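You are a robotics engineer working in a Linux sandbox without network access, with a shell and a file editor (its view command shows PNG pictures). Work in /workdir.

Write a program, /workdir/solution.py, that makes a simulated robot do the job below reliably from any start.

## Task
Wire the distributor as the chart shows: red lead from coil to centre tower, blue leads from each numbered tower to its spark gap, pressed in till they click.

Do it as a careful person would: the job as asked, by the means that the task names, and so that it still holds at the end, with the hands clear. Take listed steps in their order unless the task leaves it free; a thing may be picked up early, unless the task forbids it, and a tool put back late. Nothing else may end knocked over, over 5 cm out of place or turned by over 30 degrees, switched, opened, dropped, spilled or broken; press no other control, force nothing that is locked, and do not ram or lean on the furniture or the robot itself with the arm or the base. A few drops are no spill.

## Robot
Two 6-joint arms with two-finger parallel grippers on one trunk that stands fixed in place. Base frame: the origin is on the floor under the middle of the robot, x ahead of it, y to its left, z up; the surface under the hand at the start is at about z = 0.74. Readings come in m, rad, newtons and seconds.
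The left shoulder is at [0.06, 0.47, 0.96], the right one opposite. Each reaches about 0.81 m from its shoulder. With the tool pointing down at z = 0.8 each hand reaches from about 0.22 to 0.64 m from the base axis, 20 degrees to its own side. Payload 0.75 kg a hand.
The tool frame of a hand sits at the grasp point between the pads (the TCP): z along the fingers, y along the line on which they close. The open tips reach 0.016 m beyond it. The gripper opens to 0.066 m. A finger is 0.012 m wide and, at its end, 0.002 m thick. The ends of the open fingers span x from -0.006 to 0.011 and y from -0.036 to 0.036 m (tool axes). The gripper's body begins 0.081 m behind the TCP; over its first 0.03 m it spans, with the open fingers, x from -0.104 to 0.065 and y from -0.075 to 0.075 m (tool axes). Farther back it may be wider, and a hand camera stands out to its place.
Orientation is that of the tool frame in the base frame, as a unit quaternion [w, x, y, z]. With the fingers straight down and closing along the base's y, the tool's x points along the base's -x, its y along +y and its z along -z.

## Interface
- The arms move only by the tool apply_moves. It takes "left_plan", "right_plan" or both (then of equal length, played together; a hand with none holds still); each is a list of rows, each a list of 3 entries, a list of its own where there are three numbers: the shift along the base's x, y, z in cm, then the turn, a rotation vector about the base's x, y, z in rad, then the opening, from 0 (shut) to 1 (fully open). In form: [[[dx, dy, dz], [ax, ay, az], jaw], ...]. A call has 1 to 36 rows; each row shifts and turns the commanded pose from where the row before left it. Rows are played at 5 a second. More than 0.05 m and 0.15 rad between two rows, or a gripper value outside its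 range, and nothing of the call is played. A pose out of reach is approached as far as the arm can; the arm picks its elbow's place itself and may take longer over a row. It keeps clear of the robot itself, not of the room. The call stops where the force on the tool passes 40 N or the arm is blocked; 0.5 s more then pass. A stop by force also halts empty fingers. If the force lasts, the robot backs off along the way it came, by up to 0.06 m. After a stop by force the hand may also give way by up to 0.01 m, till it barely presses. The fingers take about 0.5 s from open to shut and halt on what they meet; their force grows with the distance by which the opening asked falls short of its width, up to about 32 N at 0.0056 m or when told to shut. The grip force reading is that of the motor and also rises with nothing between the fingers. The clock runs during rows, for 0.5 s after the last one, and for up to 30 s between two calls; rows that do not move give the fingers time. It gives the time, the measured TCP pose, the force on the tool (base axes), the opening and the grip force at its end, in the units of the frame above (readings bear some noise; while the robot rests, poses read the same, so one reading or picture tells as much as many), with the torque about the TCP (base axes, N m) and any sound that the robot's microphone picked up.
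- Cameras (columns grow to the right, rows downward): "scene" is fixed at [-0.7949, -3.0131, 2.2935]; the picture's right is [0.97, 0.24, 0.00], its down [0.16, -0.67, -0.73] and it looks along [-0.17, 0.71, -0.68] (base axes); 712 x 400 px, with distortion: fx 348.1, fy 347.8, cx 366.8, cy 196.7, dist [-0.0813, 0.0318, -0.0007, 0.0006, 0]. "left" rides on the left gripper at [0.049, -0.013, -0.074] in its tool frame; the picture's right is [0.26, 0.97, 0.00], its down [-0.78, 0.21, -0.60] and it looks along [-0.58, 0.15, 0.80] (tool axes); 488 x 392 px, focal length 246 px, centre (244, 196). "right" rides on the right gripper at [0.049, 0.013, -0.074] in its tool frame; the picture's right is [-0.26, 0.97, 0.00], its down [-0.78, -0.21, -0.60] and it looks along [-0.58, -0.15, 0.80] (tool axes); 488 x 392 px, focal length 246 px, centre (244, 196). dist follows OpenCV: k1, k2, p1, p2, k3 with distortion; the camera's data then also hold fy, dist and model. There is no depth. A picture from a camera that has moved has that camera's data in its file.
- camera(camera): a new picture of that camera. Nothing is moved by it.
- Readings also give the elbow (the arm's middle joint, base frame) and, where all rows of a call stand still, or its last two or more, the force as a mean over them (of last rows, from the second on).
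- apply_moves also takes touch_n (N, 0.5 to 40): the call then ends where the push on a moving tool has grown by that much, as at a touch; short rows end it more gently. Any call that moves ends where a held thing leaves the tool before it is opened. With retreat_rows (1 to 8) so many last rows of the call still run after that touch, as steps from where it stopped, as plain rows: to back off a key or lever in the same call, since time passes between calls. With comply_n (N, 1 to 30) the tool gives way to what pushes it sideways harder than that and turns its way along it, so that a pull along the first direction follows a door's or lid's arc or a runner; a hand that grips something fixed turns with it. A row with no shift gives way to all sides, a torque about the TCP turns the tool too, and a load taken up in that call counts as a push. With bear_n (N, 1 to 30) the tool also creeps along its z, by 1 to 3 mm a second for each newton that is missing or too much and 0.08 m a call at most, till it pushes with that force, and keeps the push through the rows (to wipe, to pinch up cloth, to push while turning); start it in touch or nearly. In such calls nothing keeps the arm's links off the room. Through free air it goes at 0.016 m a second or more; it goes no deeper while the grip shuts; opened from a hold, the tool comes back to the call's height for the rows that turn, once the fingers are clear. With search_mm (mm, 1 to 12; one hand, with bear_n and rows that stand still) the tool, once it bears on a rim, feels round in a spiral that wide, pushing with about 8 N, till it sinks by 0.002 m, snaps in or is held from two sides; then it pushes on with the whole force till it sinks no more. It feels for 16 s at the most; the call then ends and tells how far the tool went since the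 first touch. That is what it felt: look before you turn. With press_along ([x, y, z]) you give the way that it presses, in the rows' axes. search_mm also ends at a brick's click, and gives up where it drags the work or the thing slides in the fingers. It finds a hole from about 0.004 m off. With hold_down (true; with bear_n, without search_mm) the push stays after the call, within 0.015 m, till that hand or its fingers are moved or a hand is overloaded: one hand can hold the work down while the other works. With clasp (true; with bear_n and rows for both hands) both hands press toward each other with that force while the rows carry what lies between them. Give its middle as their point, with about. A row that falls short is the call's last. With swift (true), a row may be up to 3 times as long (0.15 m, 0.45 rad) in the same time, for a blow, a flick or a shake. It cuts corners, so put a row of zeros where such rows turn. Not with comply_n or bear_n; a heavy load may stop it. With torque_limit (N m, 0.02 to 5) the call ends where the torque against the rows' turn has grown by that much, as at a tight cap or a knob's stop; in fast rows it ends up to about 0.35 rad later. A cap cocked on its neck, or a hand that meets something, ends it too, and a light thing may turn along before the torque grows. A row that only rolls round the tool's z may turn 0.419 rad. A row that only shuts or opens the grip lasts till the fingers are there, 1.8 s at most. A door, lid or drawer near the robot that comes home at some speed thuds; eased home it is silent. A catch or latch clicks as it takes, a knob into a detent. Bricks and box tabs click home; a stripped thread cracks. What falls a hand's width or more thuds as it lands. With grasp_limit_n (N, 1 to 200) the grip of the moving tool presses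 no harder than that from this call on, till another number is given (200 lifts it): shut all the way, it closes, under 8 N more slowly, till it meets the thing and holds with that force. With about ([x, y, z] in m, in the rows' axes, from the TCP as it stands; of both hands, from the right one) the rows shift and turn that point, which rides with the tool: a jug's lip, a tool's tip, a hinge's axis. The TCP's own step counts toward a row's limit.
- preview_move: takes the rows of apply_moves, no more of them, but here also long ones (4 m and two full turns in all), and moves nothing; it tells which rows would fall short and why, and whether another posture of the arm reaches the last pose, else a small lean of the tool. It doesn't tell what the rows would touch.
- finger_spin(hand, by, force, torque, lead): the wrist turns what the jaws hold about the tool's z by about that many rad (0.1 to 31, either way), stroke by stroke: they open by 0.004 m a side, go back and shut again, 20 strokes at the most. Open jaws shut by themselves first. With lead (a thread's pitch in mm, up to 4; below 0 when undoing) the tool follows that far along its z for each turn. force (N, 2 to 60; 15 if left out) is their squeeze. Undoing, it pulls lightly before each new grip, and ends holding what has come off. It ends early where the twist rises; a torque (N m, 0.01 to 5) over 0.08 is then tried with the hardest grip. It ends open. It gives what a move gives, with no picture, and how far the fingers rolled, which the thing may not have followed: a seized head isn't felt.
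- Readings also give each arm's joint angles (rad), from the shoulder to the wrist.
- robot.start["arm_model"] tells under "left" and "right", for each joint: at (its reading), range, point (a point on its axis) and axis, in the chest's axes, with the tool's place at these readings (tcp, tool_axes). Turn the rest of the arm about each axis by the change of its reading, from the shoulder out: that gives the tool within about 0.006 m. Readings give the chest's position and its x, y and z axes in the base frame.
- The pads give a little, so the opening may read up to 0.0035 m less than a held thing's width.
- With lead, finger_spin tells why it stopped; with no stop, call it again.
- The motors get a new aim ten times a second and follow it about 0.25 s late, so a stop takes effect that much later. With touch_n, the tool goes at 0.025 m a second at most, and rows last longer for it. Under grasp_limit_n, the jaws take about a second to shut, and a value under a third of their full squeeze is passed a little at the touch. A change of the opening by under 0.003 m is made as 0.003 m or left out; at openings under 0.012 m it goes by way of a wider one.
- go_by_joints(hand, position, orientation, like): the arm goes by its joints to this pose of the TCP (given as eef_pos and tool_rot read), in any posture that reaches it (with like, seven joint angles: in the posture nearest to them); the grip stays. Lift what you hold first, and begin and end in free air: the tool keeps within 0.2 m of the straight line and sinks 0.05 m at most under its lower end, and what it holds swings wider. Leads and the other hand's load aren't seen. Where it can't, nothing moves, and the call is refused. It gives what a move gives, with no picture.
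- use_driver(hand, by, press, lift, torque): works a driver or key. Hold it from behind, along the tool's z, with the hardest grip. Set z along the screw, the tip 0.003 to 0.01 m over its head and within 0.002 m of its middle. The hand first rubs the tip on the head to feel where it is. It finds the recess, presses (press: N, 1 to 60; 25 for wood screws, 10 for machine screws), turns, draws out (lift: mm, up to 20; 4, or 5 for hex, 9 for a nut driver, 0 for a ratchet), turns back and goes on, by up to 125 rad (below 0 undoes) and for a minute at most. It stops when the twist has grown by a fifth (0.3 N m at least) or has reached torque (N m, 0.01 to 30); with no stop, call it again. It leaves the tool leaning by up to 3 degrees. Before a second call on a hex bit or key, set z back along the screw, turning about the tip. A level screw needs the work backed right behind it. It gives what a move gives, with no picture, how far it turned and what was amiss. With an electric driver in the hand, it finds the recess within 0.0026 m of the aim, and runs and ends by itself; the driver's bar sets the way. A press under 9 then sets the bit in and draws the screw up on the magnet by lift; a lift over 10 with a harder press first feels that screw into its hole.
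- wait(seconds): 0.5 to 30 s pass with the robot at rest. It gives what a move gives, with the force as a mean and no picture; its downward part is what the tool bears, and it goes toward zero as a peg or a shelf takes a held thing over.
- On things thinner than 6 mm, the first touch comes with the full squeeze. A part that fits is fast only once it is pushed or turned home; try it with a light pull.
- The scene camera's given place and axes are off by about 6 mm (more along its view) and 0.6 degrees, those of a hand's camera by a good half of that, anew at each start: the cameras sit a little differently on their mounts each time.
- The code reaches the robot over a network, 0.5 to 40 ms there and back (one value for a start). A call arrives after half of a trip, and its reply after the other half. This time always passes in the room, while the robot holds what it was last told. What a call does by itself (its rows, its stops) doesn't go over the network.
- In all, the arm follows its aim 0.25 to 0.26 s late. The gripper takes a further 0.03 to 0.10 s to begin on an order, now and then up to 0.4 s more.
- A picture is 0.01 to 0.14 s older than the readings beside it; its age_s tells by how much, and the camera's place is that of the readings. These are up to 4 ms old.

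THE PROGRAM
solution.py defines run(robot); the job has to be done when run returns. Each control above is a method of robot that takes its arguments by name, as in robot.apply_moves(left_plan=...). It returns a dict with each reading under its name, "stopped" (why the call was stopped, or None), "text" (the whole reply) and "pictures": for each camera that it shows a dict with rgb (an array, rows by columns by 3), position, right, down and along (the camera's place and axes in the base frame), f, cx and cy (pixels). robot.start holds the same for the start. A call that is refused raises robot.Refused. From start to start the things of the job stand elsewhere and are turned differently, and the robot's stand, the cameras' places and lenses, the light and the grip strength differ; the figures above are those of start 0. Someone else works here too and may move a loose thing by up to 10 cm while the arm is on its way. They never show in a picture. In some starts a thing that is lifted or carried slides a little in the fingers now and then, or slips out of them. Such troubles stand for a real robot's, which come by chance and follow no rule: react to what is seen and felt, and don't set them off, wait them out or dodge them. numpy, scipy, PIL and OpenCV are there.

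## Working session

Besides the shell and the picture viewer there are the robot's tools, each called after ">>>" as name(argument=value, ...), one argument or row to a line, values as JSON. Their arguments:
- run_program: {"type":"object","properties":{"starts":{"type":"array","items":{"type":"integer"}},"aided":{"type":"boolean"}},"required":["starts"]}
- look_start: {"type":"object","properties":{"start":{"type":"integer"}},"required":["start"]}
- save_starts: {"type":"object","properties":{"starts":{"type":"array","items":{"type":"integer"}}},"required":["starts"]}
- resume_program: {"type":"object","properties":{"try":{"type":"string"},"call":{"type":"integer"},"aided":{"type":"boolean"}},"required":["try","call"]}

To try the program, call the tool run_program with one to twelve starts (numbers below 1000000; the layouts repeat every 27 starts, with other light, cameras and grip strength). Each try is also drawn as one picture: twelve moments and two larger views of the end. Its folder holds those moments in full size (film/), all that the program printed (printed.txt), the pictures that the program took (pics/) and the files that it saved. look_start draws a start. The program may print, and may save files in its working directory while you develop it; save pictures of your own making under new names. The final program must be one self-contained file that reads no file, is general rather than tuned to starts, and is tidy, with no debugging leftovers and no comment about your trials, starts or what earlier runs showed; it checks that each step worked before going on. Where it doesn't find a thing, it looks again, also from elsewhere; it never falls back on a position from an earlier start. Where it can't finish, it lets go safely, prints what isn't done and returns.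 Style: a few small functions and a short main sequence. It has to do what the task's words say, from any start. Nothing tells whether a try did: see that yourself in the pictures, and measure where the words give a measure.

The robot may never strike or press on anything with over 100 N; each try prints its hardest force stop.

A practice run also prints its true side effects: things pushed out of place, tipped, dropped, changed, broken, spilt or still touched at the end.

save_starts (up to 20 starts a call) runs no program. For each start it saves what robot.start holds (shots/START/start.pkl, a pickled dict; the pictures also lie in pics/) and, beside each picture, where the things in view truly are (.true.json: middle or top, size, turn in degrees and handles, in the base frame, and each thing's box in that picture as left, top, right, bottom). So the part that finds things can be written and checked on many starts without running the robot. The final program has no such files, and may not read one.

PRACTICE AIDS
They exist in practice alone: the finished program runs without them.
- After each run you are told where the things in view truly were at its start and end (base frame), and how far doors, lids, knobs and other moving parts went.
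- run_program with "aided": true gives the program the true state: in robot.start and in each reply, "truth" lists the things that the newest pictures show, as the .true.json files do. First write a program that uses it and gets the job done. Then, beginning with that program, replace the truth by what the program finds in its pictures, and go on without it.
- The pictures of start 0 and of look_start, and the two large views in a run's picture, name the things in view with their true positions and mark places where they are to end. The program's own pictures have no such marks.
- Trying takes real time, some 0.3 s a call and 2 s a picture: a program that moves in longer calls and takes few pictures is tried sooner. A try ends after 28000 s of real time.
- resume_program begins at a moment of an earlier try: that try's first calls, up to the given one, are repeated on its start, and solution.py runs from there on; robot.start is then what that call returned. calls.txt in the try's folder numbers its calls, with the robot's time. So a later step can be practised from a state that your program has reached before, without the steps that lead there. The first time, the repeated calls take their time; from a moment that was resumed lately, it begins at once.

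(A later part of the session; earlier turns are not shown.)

View /workdir/pics/b.png

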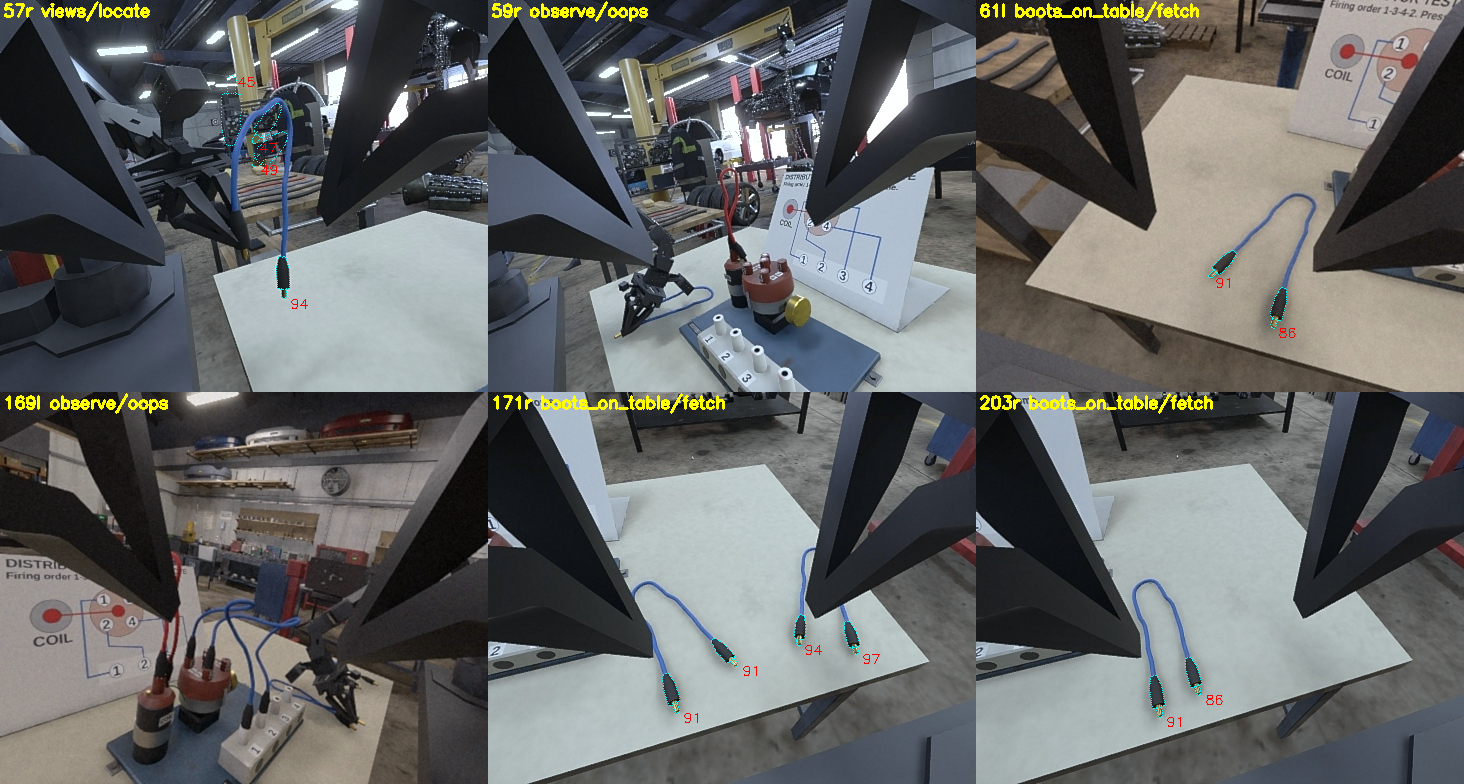

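View /workdir/pics/a.png

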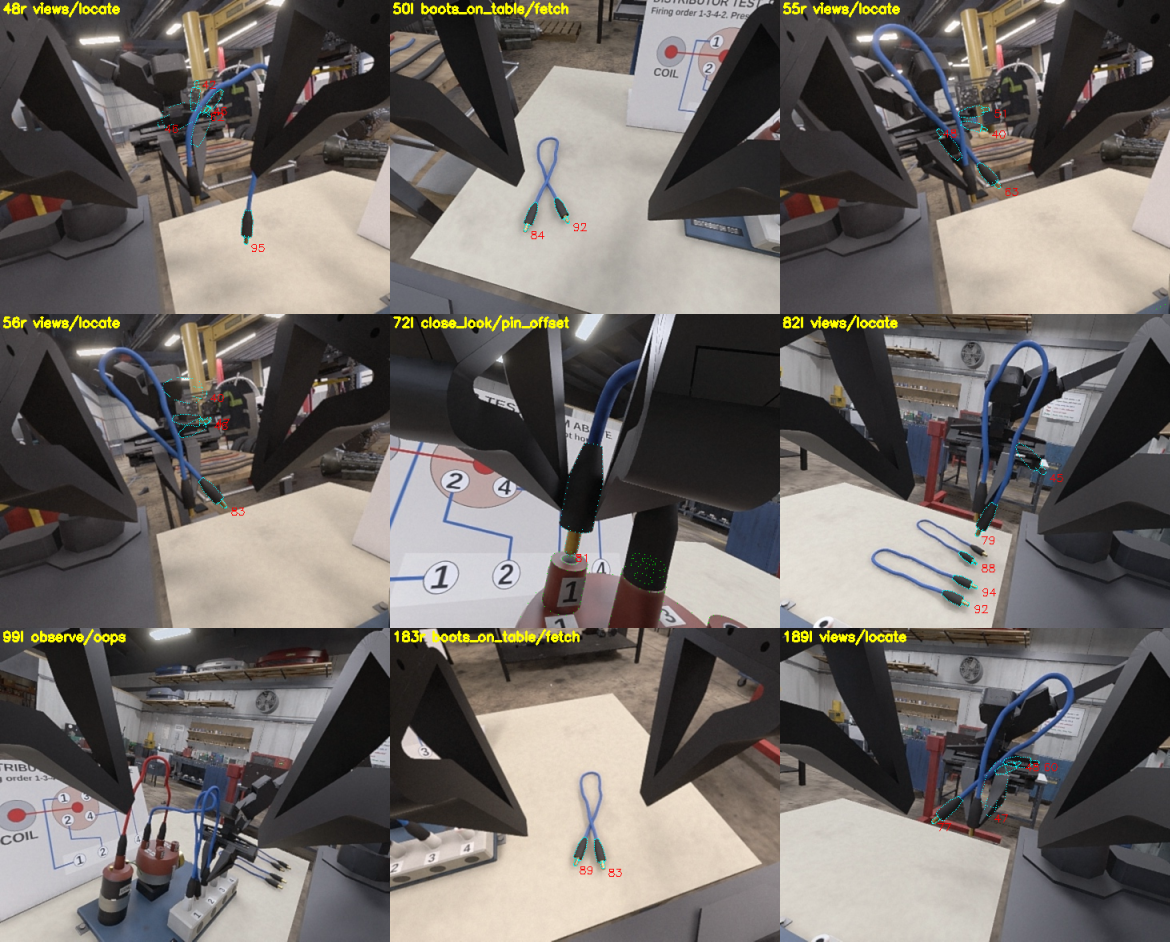

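```bash
cd /workdir && ls && wc -l src/*.py dev/*.py && cat src/a_head.py src/b_view.py
```

```text
__pycache__
dev
mk.sh
mont.py
notes.txt
pics
runs
shots
solution.py
src
src_old3
src_old4
src_old5
start0
    62 src/a_head.py
    86 src/b_view.py
   119 src/c_board.py
   145 src/d_boot.py
   218 src/e_arm.py
   194 src/f_bench.py
   297 src/g_grip.py
   140 src/h_plug.py
   141 src/i_main.py
    39 dev/ba.py
   108 dev/base.py
   116 dev/cal.py
    24 dev/calb.py
    15 dev/ds.py
    16 dev/e1.py
    20 dev/e2.py
    18 dev/e3.py
    15 dev/e4.py
    14 dev/e5.py
    37 dev/feas.py
   159 dev/i_main_old.py
    40 dev/kin.py
    16 dev/lib.py
    19 dev/plan0.py
     7 dev/q1.py
    13 dev/q2.py
    18 dev/q3.py
    14 dev/show.py
     8 dev/state.py
    15 dev/stats.py
    15 dev/t1.py
    14 dev/t_arc.py
    16 dev/t_board.py
    19 dev/t_cal.py
    17 dev/t_close.py
    39 dev/t_det.py
    13 dev/t_det2.py
    10 dev/t_g2.py
    12 dev/t_loc.py
    16 dev/t_plan.py
    14 dev/t_plan2.py
    23 dev/t_side.py
    15 dev/t_tab.py
    10 dev/t_tab2.py
    15 dev/t_table.py
     5 dev/t_w.py
    71 dev/tail.py
    20 dev/v.py
    51 dev/x1.py
    15 dev/x2.py
    11 dev/zoom.py
  2554 total
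"""Wires the distributor test board: coil to centre tower, and each numbered tower to its spark gap.

The arms' readings are too coarse for a 7 mm hole, so every fine move is measured in the picture of the
hand that makes it: outline models of the board and of a boot are fitted to the picture's edges.
Lengths are in metres unless a table says mm.
"""
from collections import namedtuple
from contextlib import suppress
from functools import lru_cache
from itertools import combinations

import cv2
import numpy as np
from scipy.optimize import least_squares
from scipy.spatial.distance import cdist
from scipy.spatial.transform import Rotation

MM = 0.001
DEG = np.pi / 180
TABLE = 0.74
EX, EY, EZ = np.eye(3)


class Trouble(Exception):
    """A step did not work."""


# ---------------------------------------------------------------- geometry

def turn(vector):
    return cv2.Rodrigues(np.asarray(vector, float))[0]


def turn_of(matrix):
    return Rotation.from_matrix(matrix).as_rotvec()


def unit(v):
    return v / np.linalg.norm(v, axis=-1, keepdims=True)


def level(angle):
    return np.array([np.cos(angle), np.sin(angle), 0.0])


def bearing(v):
    return np.arctan2(v[1], v[0])


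def wrap(angle):
    return (angle + np.pi) % (2 * np.pi) - np.pi


def tool_axes(heading, pitch):
    """Fingers straight down at pitch 0; they point along the heading as the pitch grows."""
    return turn(EZ * heading) @ turn(-EY * pitch) @ np.diag([-1.0, 1.0, -1.0])


def fan(axis, about, step, count):
    """A direction, turned about another by so many steps either way."""
    return [turn(unit(about) * step * k) @ axis for k in range(-count, count + 1)]


# ---------------------------------------------------------------- pictures

class View:
    """A picture with its camera's place (eye) and axes (columns: right, down, along)."""

    def __init__(self, picture):
        self.rgb = picture["rgb"].astype(np.float32) / 255
        self.lab = cv2.GaussianBlur(cv2.cvtColor(self.rgb, cv2.COLOR_RGB2Lab), (0, 0), 0.8)
        self.size = np.array(self.rgb.shape[1::-1])
        self.f = picture["f"]
        self.centre = np.array([picture["cx"], picture["cy"]]) - 0.5
        self.eye = np.array(picture["position"], float)
        self.axes = Rotation.from_matrix(np.array([picture[k] for k in ("right", "down", "along")]).T).as_matrix()
        self.edge_maps = self.board = None

    def project(self, points):
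        q = (points - self.eye) @ self.axes
        return self.f * q[..., :2] / np.maximum(q[..., 2:], 1e-3) + self.centre

    def ray(self, pixel):
        return unit(self.axes @ np.append((pixel - self.centre) / self.f, 1))

    def outline(self, points, tangents):
        """Pixels and edge normals of outline points, and which of them lie in the picture."""
        pixels = self.project(points)
        along = unit(self.project(points + 1e-4 * tangents) - pixels + 1e-9)
        return pixels, along[:, ::-1] * [-1, 1], ((pixels > 4) & (pixels < self.size - 5)).all(axis=1)

    def nearest_edges(self, pixels, normals, reach):
        """Looks along each normal for an edge; gives its place and a weight."""
        steps = np.arange(-reach - 1, reach + 1.1, 0.5)
        line = pixels[:, None] + steps[:, None] * normals[:, None]
        colours = sum(sample(self.lab, line + k * normals[:, None, ::-1] * [-1, 1]) for k in (-1, 0, 1)) / 3
        slope = np.linalg.norm(colours[:, 2:] - colours[:, :-2], axis=2)
        before, at, after, steps = slope[:, :-2], slope[:, 1:-1], slope[:, 2:], steps[2:-2]
        merit = np.where((at > before) & (at >= after), np.minimum(at, 12) * np.exp(-(steps / reach) ** 2), 0)
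        best = np.arange(len(pixels)), merit.argmax(axis=1)
        offset = steps[best[1]] + 0.25 * (before - after)[best] / np.minimum((before - 2 * at + after)[best], -1e-6)
        weight = np.clip((at[best] - 1.2) / 5, 0, 1) * (merit[best] > 0)
        return pixels + np.clip(offset, -reach, reach)[:, None] * normals, weight

    def best_shift(self, pixels, normals, reach):
        """The shift in pixels that lays an outline best on edges of its own direction, and its score."""
        if self.edge_maps is None:
            gx, gy = cv2.Sobel(self.lab, -1, 1, 0) / 8, cv2.Sobel(self.lab, -1, 0, 1) / 8
            slopes = [np.linalg.norm(gx * np.cos(a) + gy * np.sin(a), axis=2) for a in np.arange(8) * np.pi / 8]
            self.edge_maps = [np.pad(cv2.GaussianBlur((on - off) / (on + off + 4), (0, 0), 1.2), 64)
                              for on, off in zip(slopes, slopes[4:] + slopes[:4])]
        kinds = np.round(np.arctan2(normals[:, 1], normals[:, 0]) * 8 / np.pi).astype(int) % 8
        side = 2 * reach + 1
        score = np.zeros((side, side), np.float32)
        for (u, v), kind in zip(np.round(pixels).astype(int) + 64 - reach, kinds):
            score += self.edge_maps[kind][v:v + side, u:u + side]
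        v, u = np.unravel_index(score.argmax(), score.shape)
        return np.array([u, v]) - reach, float(score.max())


def sample(image, pixels):
    pixels = pixels.astype(np.float32)
    return cv2.remap(image, pixels[..., 0], pixels[..., 1], cv2.INTER_LINEAR, borderMode=cv2.BORDER_REPLICATE)


def circle(centre, radius, count, u=EX, v=EY):
    """Points and tangents."""
    a = np.linspace(0, 2 * np.pi, count, endpoint=False)[:, None]
    return centre + radius * (np.cos(a) * u + np.sin(a) * v), np.cos(a) * v - np.sin(a) * u


def segment(a, b, count):
    """Points and tangents."""
    return a + (np.arange(count)[:, None] + 0.5) / count * (b - a), np.tile(unit(b - a), (count, 1))


def flanks(eye, foot, axis, length, r0, r1, count):
    """The two silhouette lines of a cone's frustum."""
    height = (eye - foot) @ axis
    across = eye - foot - height * axis
    c = np.clip((r0 + (r1 - r0) * height / length) / np.linalg.norm(across), -1, 1)
    u, v = c * unit(across), np.sqrt(1 - c * c) * np.cross(axis, unit(across))
    return [segment(foot + r0 * w, foot + length * axis + r1 * w, count) for w in (u + v, u - v)]


def joined(parts):
    return np.vstack([p for p, _ in parts]), np.vstack([t for _, t in parts])
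```

```bash
cd /workdir && cat src/c_board.py src/d_boot.py
```

```text
# ---------------------------------------------------------------- the board

# In mm from the middle of the plate's underside; x runs from the spark gaps to the distributor.
SOCKETS = {"coil": (48.5, 118, 145), "centre tower": (48.5, 13, 148),
           "tower 1": (72.5, 37, 142), "tower 2": (24.5, 37, 142),
           "tower 3": (72.5, -11, 142), "tower 4": (24.5, -11, 142),
           **{f"gap {n}": (-63.7, 81 - 53 * n, 79) for n in (1, 2, 3, 4)}}
POST_FEET = {"coil": 118, "gap": 49.6, "tower": 122, "centre": 122}
POSTS = [(x, y, POST_FEET[name.split()[0]], z, 9.3, 9) for name, (x, y, z) in SOCKETS.items()]
BODIES = [(48.5, 13, 88.5, 122, 50, 46.3), (48.5, 13, 61, 88.5, 43.7, 43.7),
          (48.5, 118, 14, 109, 27.6, 27.6), (48.5, 118, 109, 118, 27.6, 20.4)]
ROUND_PARTS = np.array(POSTS + BODIES) * MM                      # x, y, foot, top, radius at foot and top
BOXES = np.array([[(-101.6, -159.6, 0), (104.4, 156.3, 14)], [(-101.5, -157.8, 14), (-42.2, 57.4, 49.6)]]) * MM


def fixed_board_edges():
    parts = []
    for x, y, z0, z1, r0, r1 in ROUND_PARTS:
        count = 16 if r0 < 0.02 else 36
        parts += [circle(np.array([x, y, z0]), r0, count), circle(np.array([x, y, z1]), r1, count)]
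    for name, top in SOCKETS.items():
        parts.append(circle(np.array(top) * MM, 3.7 * MM, 12))
        if name.startswith("gap"):
            parts.append(circle(np.array([-101.5, top[1], 32.2]) * MM, 10.9 * MM, 12, EY, EZ))
    parts += [circle(np.array([48.5, 118, z]) * MM, 27.6 * MM, 36) for z in (44.2, 70.4)]
    for (x0, y0, _), (x1, y1, z) in BOXES:
        corners = np.array([[x0, y0, z], [x1, y0, z], [x1, y1, z], [x0, y1, z]])
        parts += [segment(a, b, int(np.linalg.norm(b - a) / 0.008)) for a, b in zip(corners, np.roll(corners, 1, 0))]
    return parts


BOARD_EDGES = fixed_board_edges()


def hidden_by_board(points, eye):
    """Which points the board's own parts hide from the eye (all in the board's frame)."""
    sight = eye - points + 1e-9
    hidden = np.zeros(len(points), bool)
    for x, y, z0, z1, r0, r1 in ROUND_PARTS:
        a, b = (z0 + 3e-4 - points[:, 2]) / sight[:, 2], (z1 - 3e-4 - points[:, 2]) / sight[:, 2]
        first, last = np.maximum(np.minimum(a, b), 0), np.minimum(np.maximum(a, b), 1)
        t = (([x, y] - points[:, :2]) * sight[:, :2]).sum(axis=1) / (sight[:, :2] ** 2).sum(axis=1)
        q = points + np.clip(t, first, last)[:, None] * sight
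        radius = r0 + (r1 - r0) * (q[:, 2] - z0) / (z1 - z0)
        hidden |= (first < last) & (np.hypot(q[:, 0] - x, q[:, 1] - y) < radius - 3e-4)
    for low, high in BOXES:
        a, b = (low + 5e-4 - points) / sight, (high - 5e-4 - points) / sight
        hidden |= np.maximum(np.minimum(a, b).max(axis=1), 0) < np.minimum(np.maximum(a, b).min(axis=1), 1)
    return hidden


class Board:
    def __init__(self, x, y, yaw):
        self.origin, self.yaw, self.axes = np.array([x, y, TABLE]), yaw, turn(EZ * yaw)

    def world(self, points):
        return points @ self.axes.T + self.origin

    def local(self, points):
        return (points - self.origin) @ self.axes

    def socket(self, name):
        return self.world(np.array(SOCKETS[name]) * MM)

    def edges(self, view):
        """The points of the board's edges that the view should show, their pixels and edge normals."""
        eye = self.local(view.eye)
        parts = list(BOARD_EDGES)
        for x, y, z0, z1, r0, r1 in ROUND_PARTS:
            parts += flanks(eye, np.array([x, y, z0]), EZ, z1 - z0, r0, r1, int((z1 - z0) / 0.005) + 2)
        points, tangents = joined(parts)
        pixels, normals, inside = view.outline(self.world(points), tangents @ self.axes.T)
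        inside[inside] = ~hidden_by_board(points[inside], eye)
        return self.world(points[inside]), pixels[inside], normals[inside]

    def align(self, view, reaches=(6, 5, 4, 3, 2, 2), sway=0.01, swing=0.04):
        """Corrects the view's camera pose till the board's edges fit; gives how many of them do."""
        eye0, axes0, agree = view.eye, view.axes, 0
        for reach in reaches:
            points, pixels, normals = self.edges(view)
            if len(points) < 30:
                return 0
            found, weight = view.nearest_edges(pixels, normals, reach)
            for _ in range(4):
                arm = points - view.eye
                depth = arm @ view.axes[:, 2]
                pixels = view.project(points)
                miss = ((found - pixels) * normals).sum(axis=1)
                slope = np.c_[view.f * normals, -((pixels - view.centre) * normals).sum(axis=1)] @ view.axes.T
                slope = -np.c_[slope, np.cross(arm, slope)] / depth[:, None]
                w = weight / (1 + (miss * 4 / reach) ** 2)
                prior = np.repeat([sway, swing], 3) ** -2.0
                drift = np.r_[view.eye - eye0, turn_of(view.axes @ axes0.T)]
                step = np.linalg.solve(slope.T @ (w[:, None] * slope) + np.diag(prior),
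                                       slope.T @ (w * miss) - prior * drift)
                view.eye, view.axes = view.eye + step[:3], turn(step[3:]) @ view.axes
            agree = float(weight @ (np.abs(miss) < 0.7))
        return agree


def search_board(view):
    """Finds the board anywhere before the robot; gives the camera's pose in the board's frame and the fit."""
    guesses = []
    for x in np.arange(0.40, 0.61, 0.05):
        for y in np.arange(-0.20, 0.21, 0.05):
            for yaw in np.arange(-30, 31, 6) * DEG:
                _, pixels, normals = Board(x, y, yaw).edges(view)
                shift, score = view.best_shift(pixels[::2], normals[::2], 22)
                guesses.append((score, x, y, yaw, *shift))
    read, fits = (view.eye, view.axes), []
    for _, x, y, yaw, du, dv in sorted(guesses, reverse=True)[:6]:
        board = Board(x, y, yaw)
        view.axes = view.axes @ turn(np.array([dv, -du, 0]) / view.f)
        agree = board.align(view, (8, 6, 5, 4, 3, 2, 2), 0.03, 0.1)
        fits.append((agree, board.local(view.eye), board.axes.T @ view.axes))
        view.eye, view.axes = read
    return max(fits, key=lambda fit: fit[0])


# ---------------------------------------------------------------- the boots

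# Distance from the pin's tip and radius, in mm: chamfer, pin, body, cone.
BOOT = np.array([(0, 1.6), (1.8, 3.2), (14, 3.2), (14, 8), (38, 8), (54, 4.2)]) * MM
PIN = 14 * MM
# Spots (along, across) that should be black, brass and cable, and pairs of spots on either side of the outline.
BLACK_SPOTS = np.array([(s, t) for s in (19, 25, 31, 37) for t in (-5, 0, 5)] + [(43, -3), (43, 3), (49, 0)]) * MM
BRASS_SPOTS = np.array([(s, t) for s in (3, 6, 9) for t in (-1.5, 1.5)]) * MM
CABLE_SPOTS = np.array([(58, 0), (61, 0), (64, 0)]) * MM
FLANK_PAIRS = np.array([[(s, k * (r - 2.5)), (s, k * (r + 3))] for k in (1, -1)
                        for s, r in ((18, 8), (25, 8), (32, 8), (38, 8), (44, 6.5), (50, 5.2))]) * MM
END_PAIRS = np.array([[(s, 0), (s, t)] for s in (4, 8, 62) for t in (-7, 7)]
                     + [[(17, 6), (10, 7)], [(17, -6), (10, -7)], [(3, 0), (-4, 0)], [(49, 0), (59, 0)]]) * MM


def ramp(x, low, high):
    return np.clip((x - low) / (high - low), 0, 1)


def colour_maps(view):
    """How black, brass, red and blue each pixel is."""
    r, g, b = cv2.GaussianBlur(view.rgb, (0, 0), 0.8).transpose(2, 0, 1)
    top = np.maximum(np.maximum(r, g), b)
    light = np.percentile(top, 92)
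    scale = top + 0.04
    black = ramp(top / light, 0.62, 0.42) * ramp((top - np.minimum(np.minimum(r, g), b)) / light, 0.16, 0.08)
    brass = ramp((g - b) / scale, 0.14, 0.30) * ramp((r - g) / scale, 0.42, 0.30) * ramp((r - g) / scale, -0.04, 0.03)
    red = ramp((r - g) / scale, 0.25, 0.50)
    blue = ramp((b - r) / scale, 0.20, 0.45)
    return np.dstack([black, brass, red, blue])


def boot_scores(view, maps, tips, axis):
    """For each guess, how much it looks like a boot, and how red and how blue its cable is."""
    across = unit(np.cross(axis, tips - view.eye))

    def at(image, spots):
        return sample(image, view.project(tips[:, None] + spots[:, :1] * axis + spots[:, 1:] * across[:, None]))

    flanks, ends = (ramp(np.linalg.norm(at(view.lab, pairs[:, 0]) - at(view.lab, pairs[:, 1]), axis=2), 2, 10).mean(axis=1)
                    for pairs in (FLANK_PAIRS, END_PAIRS))
    black, brass, cable = (at(maps, spots).mean(axis=1) for spots in (BLACK_SPOTS, BRASS_SPOTS, CABLE_SPOTS))
    return flanks * ends * black[:, 0] ** 2 * (0.5 + 0.5 * brass[:, 1]) * (0.3 + 0.7 * cable[:, 2:].max(axis=1)), cable[:, 2:]


class Boot:
    """A boot by its pin's tip and its axis, which points from the tip to the cable."""

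    def __init__(self, tip, axis, colour=None):
        self.tip, self.axis, self.colour = tip, unit(axis), colour

    def at(self, distance):
        return self.tip + distance * self.axis

    def overlaps(self, other, eye):
        """Whether the two look like one boot from there."""
        mine, theirs = (unit(np.array([boot.at(s) for s in (0.022, 0.032, 0.042)]) - eye) for boot in (self, other))
        return np.linalg.norm(mine[:, None] - theirs, axis=2).min() * np.linalg.norm(self.tip - eye) < 0.008

    def edges(self, eye):
        parts = []
        for (s0, r0), (s1, r1), count in zip(BOOT[[0, 1, 3, 4]], BOOT[[1, 2, 4, 5]], (1, 6, 9, 7)):
            parts += flanks(eye, self.at(s0), self.axis, s1 - s0, r0, r1, count)
        across = unit(np.cross(self.axis, eye - self.tip))
        near = np.cross(across, self.axis)
        for (s, r), count in zip(BOOT[[0, 3, 5]], (4, 9, 5)):
            side = 1 if s > PIN or (eye - self.at(s)) @ self.axis > 0 else -1
            a = np.linspace(-1, 1, count)[:, None]
            parts.append((self.at(s) + r * (side * np.cos(a) * near + np.sin(a) * across),
                          np.cos(a) * across - side * np.sin(a) * near))
        return joined(parts)

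    def moved(self, step):
        middle, axis = self.at(0.027) + step[:3], turn(step[3:]) @ self.axis
        return Boot(middle - 0.027 * axis, axis, self.colour)

    def fitted(self, views, belief, reaches=(5, 4, 3, 2, 2)):
        """Fits the outline to the views' edges; belief(boot) gives what else is known, in standard deviations.

        Blur and the fingers falsify the boot's width, so that is left free and its length tells the range.
        """
        boot, swell = self, 0.04
        for reach in reaches:
            marks, in_sight = [], 0
            for view in views:
                points, tangents = boot.edges(view.eye)
                arms = points - boot.at(0.027)
                radial = arms - np.outer(arms @ boot.axis, boot.axis)
                pixels, normals, inside = view.outline(points + swell * radial, tangents)
                found, weight = view.nearest_edges(pixels, normals, reach)
                if view.board:
                    inside &= ~hidden_by_board(view.board.local(points), view.board.local(view.eye))
                marks.append((view, arms, radial, found, normals, weight * inside))
                in_sight += max(inside.sum(), 0.7 * len(inside))

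            def misses(x):
                middle, spin = boot.at(0.027) + x[:3], turn(x[3:6])
                return np.concatenate([((view.project(middle + (arms + x[6] * radial) @ spin.T) - found) * normals).sum(axis=1)
                                       for view, arms, radial, found, normals, _ in marks])

            def costs(x):
                miss = misses(x)
                return np.r_[np.sqrt(weights) * miss / (1 + (miss * 4 / reach) ** 2) ** 0.4,
                             belief(boot.moved(x[:6])), x[3:6], (x[6] - 0.04) / 0.08]

            weights = np.concatenate([mark[-1] for mark in marks])
            x = least_squares(costs, np.r_[np.zeros(6), swell], x_scale=[1e-3] * 3 + [0.03] * 4, max_nfev=8).x
            agree = float(weights @ (np.abs(misses(x)) < 0.8)) / in_sight
            boot, swell = boot.moved(x[:6]), x[6]
        boot.agree, boot.swell = agree, swell
        return boot


def best_boots(view, middles, axes, least, most):
    """The boots that the view shows, out of all pairs of these middles and axes, best first."""
    maps, guesses = colour_maps(view), []

    def colours(points):
        pixels = view.project(points)
        inside = ((pixels > 0) & (pixels < view.size)).all(axis=1)
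        return maps[tuple((pixels * inside[:, None]).astype(int).T[::-1])] * inside[:, None]

    middles = middles[colours(middles)[:, 0] > 0.5]
    for axis in axes:
        tips = middles[colours(middles + 0.033 * axis)[:, 2:].max(axis=1) > 0.15][:30000] - 0.027 * axis
        if len(tips):
            score, cable = boot_scores(view, maps, tips, axis)
            guesses += [(score[i], tips[i], axis, cable[i]) for i in np.flatnonzero(score > least)]
    boots = []
    for score, tip, axis, (red, blue) in sorted(guesses, key=lambda guess: -guess[0])[:3000]:
        boot = Boot(tip, axis, "red" if red > blue else "blue")
        boot.score = score
        if len(boots) < most and not any(boot.overlaps(other, view.eye) for other in boots):
            boots.append(boot)
    return boots


def grid(centre, *steps):
    """Points around a centre; each further argument is a step vector and how many steps to go either way."""
    points = centre[None]
    for vector, count in steps:
        points = (points[:, None] + np.arange(-count, count + 1)[:, None] * vector).reshape(-1, 3)
    return points
```

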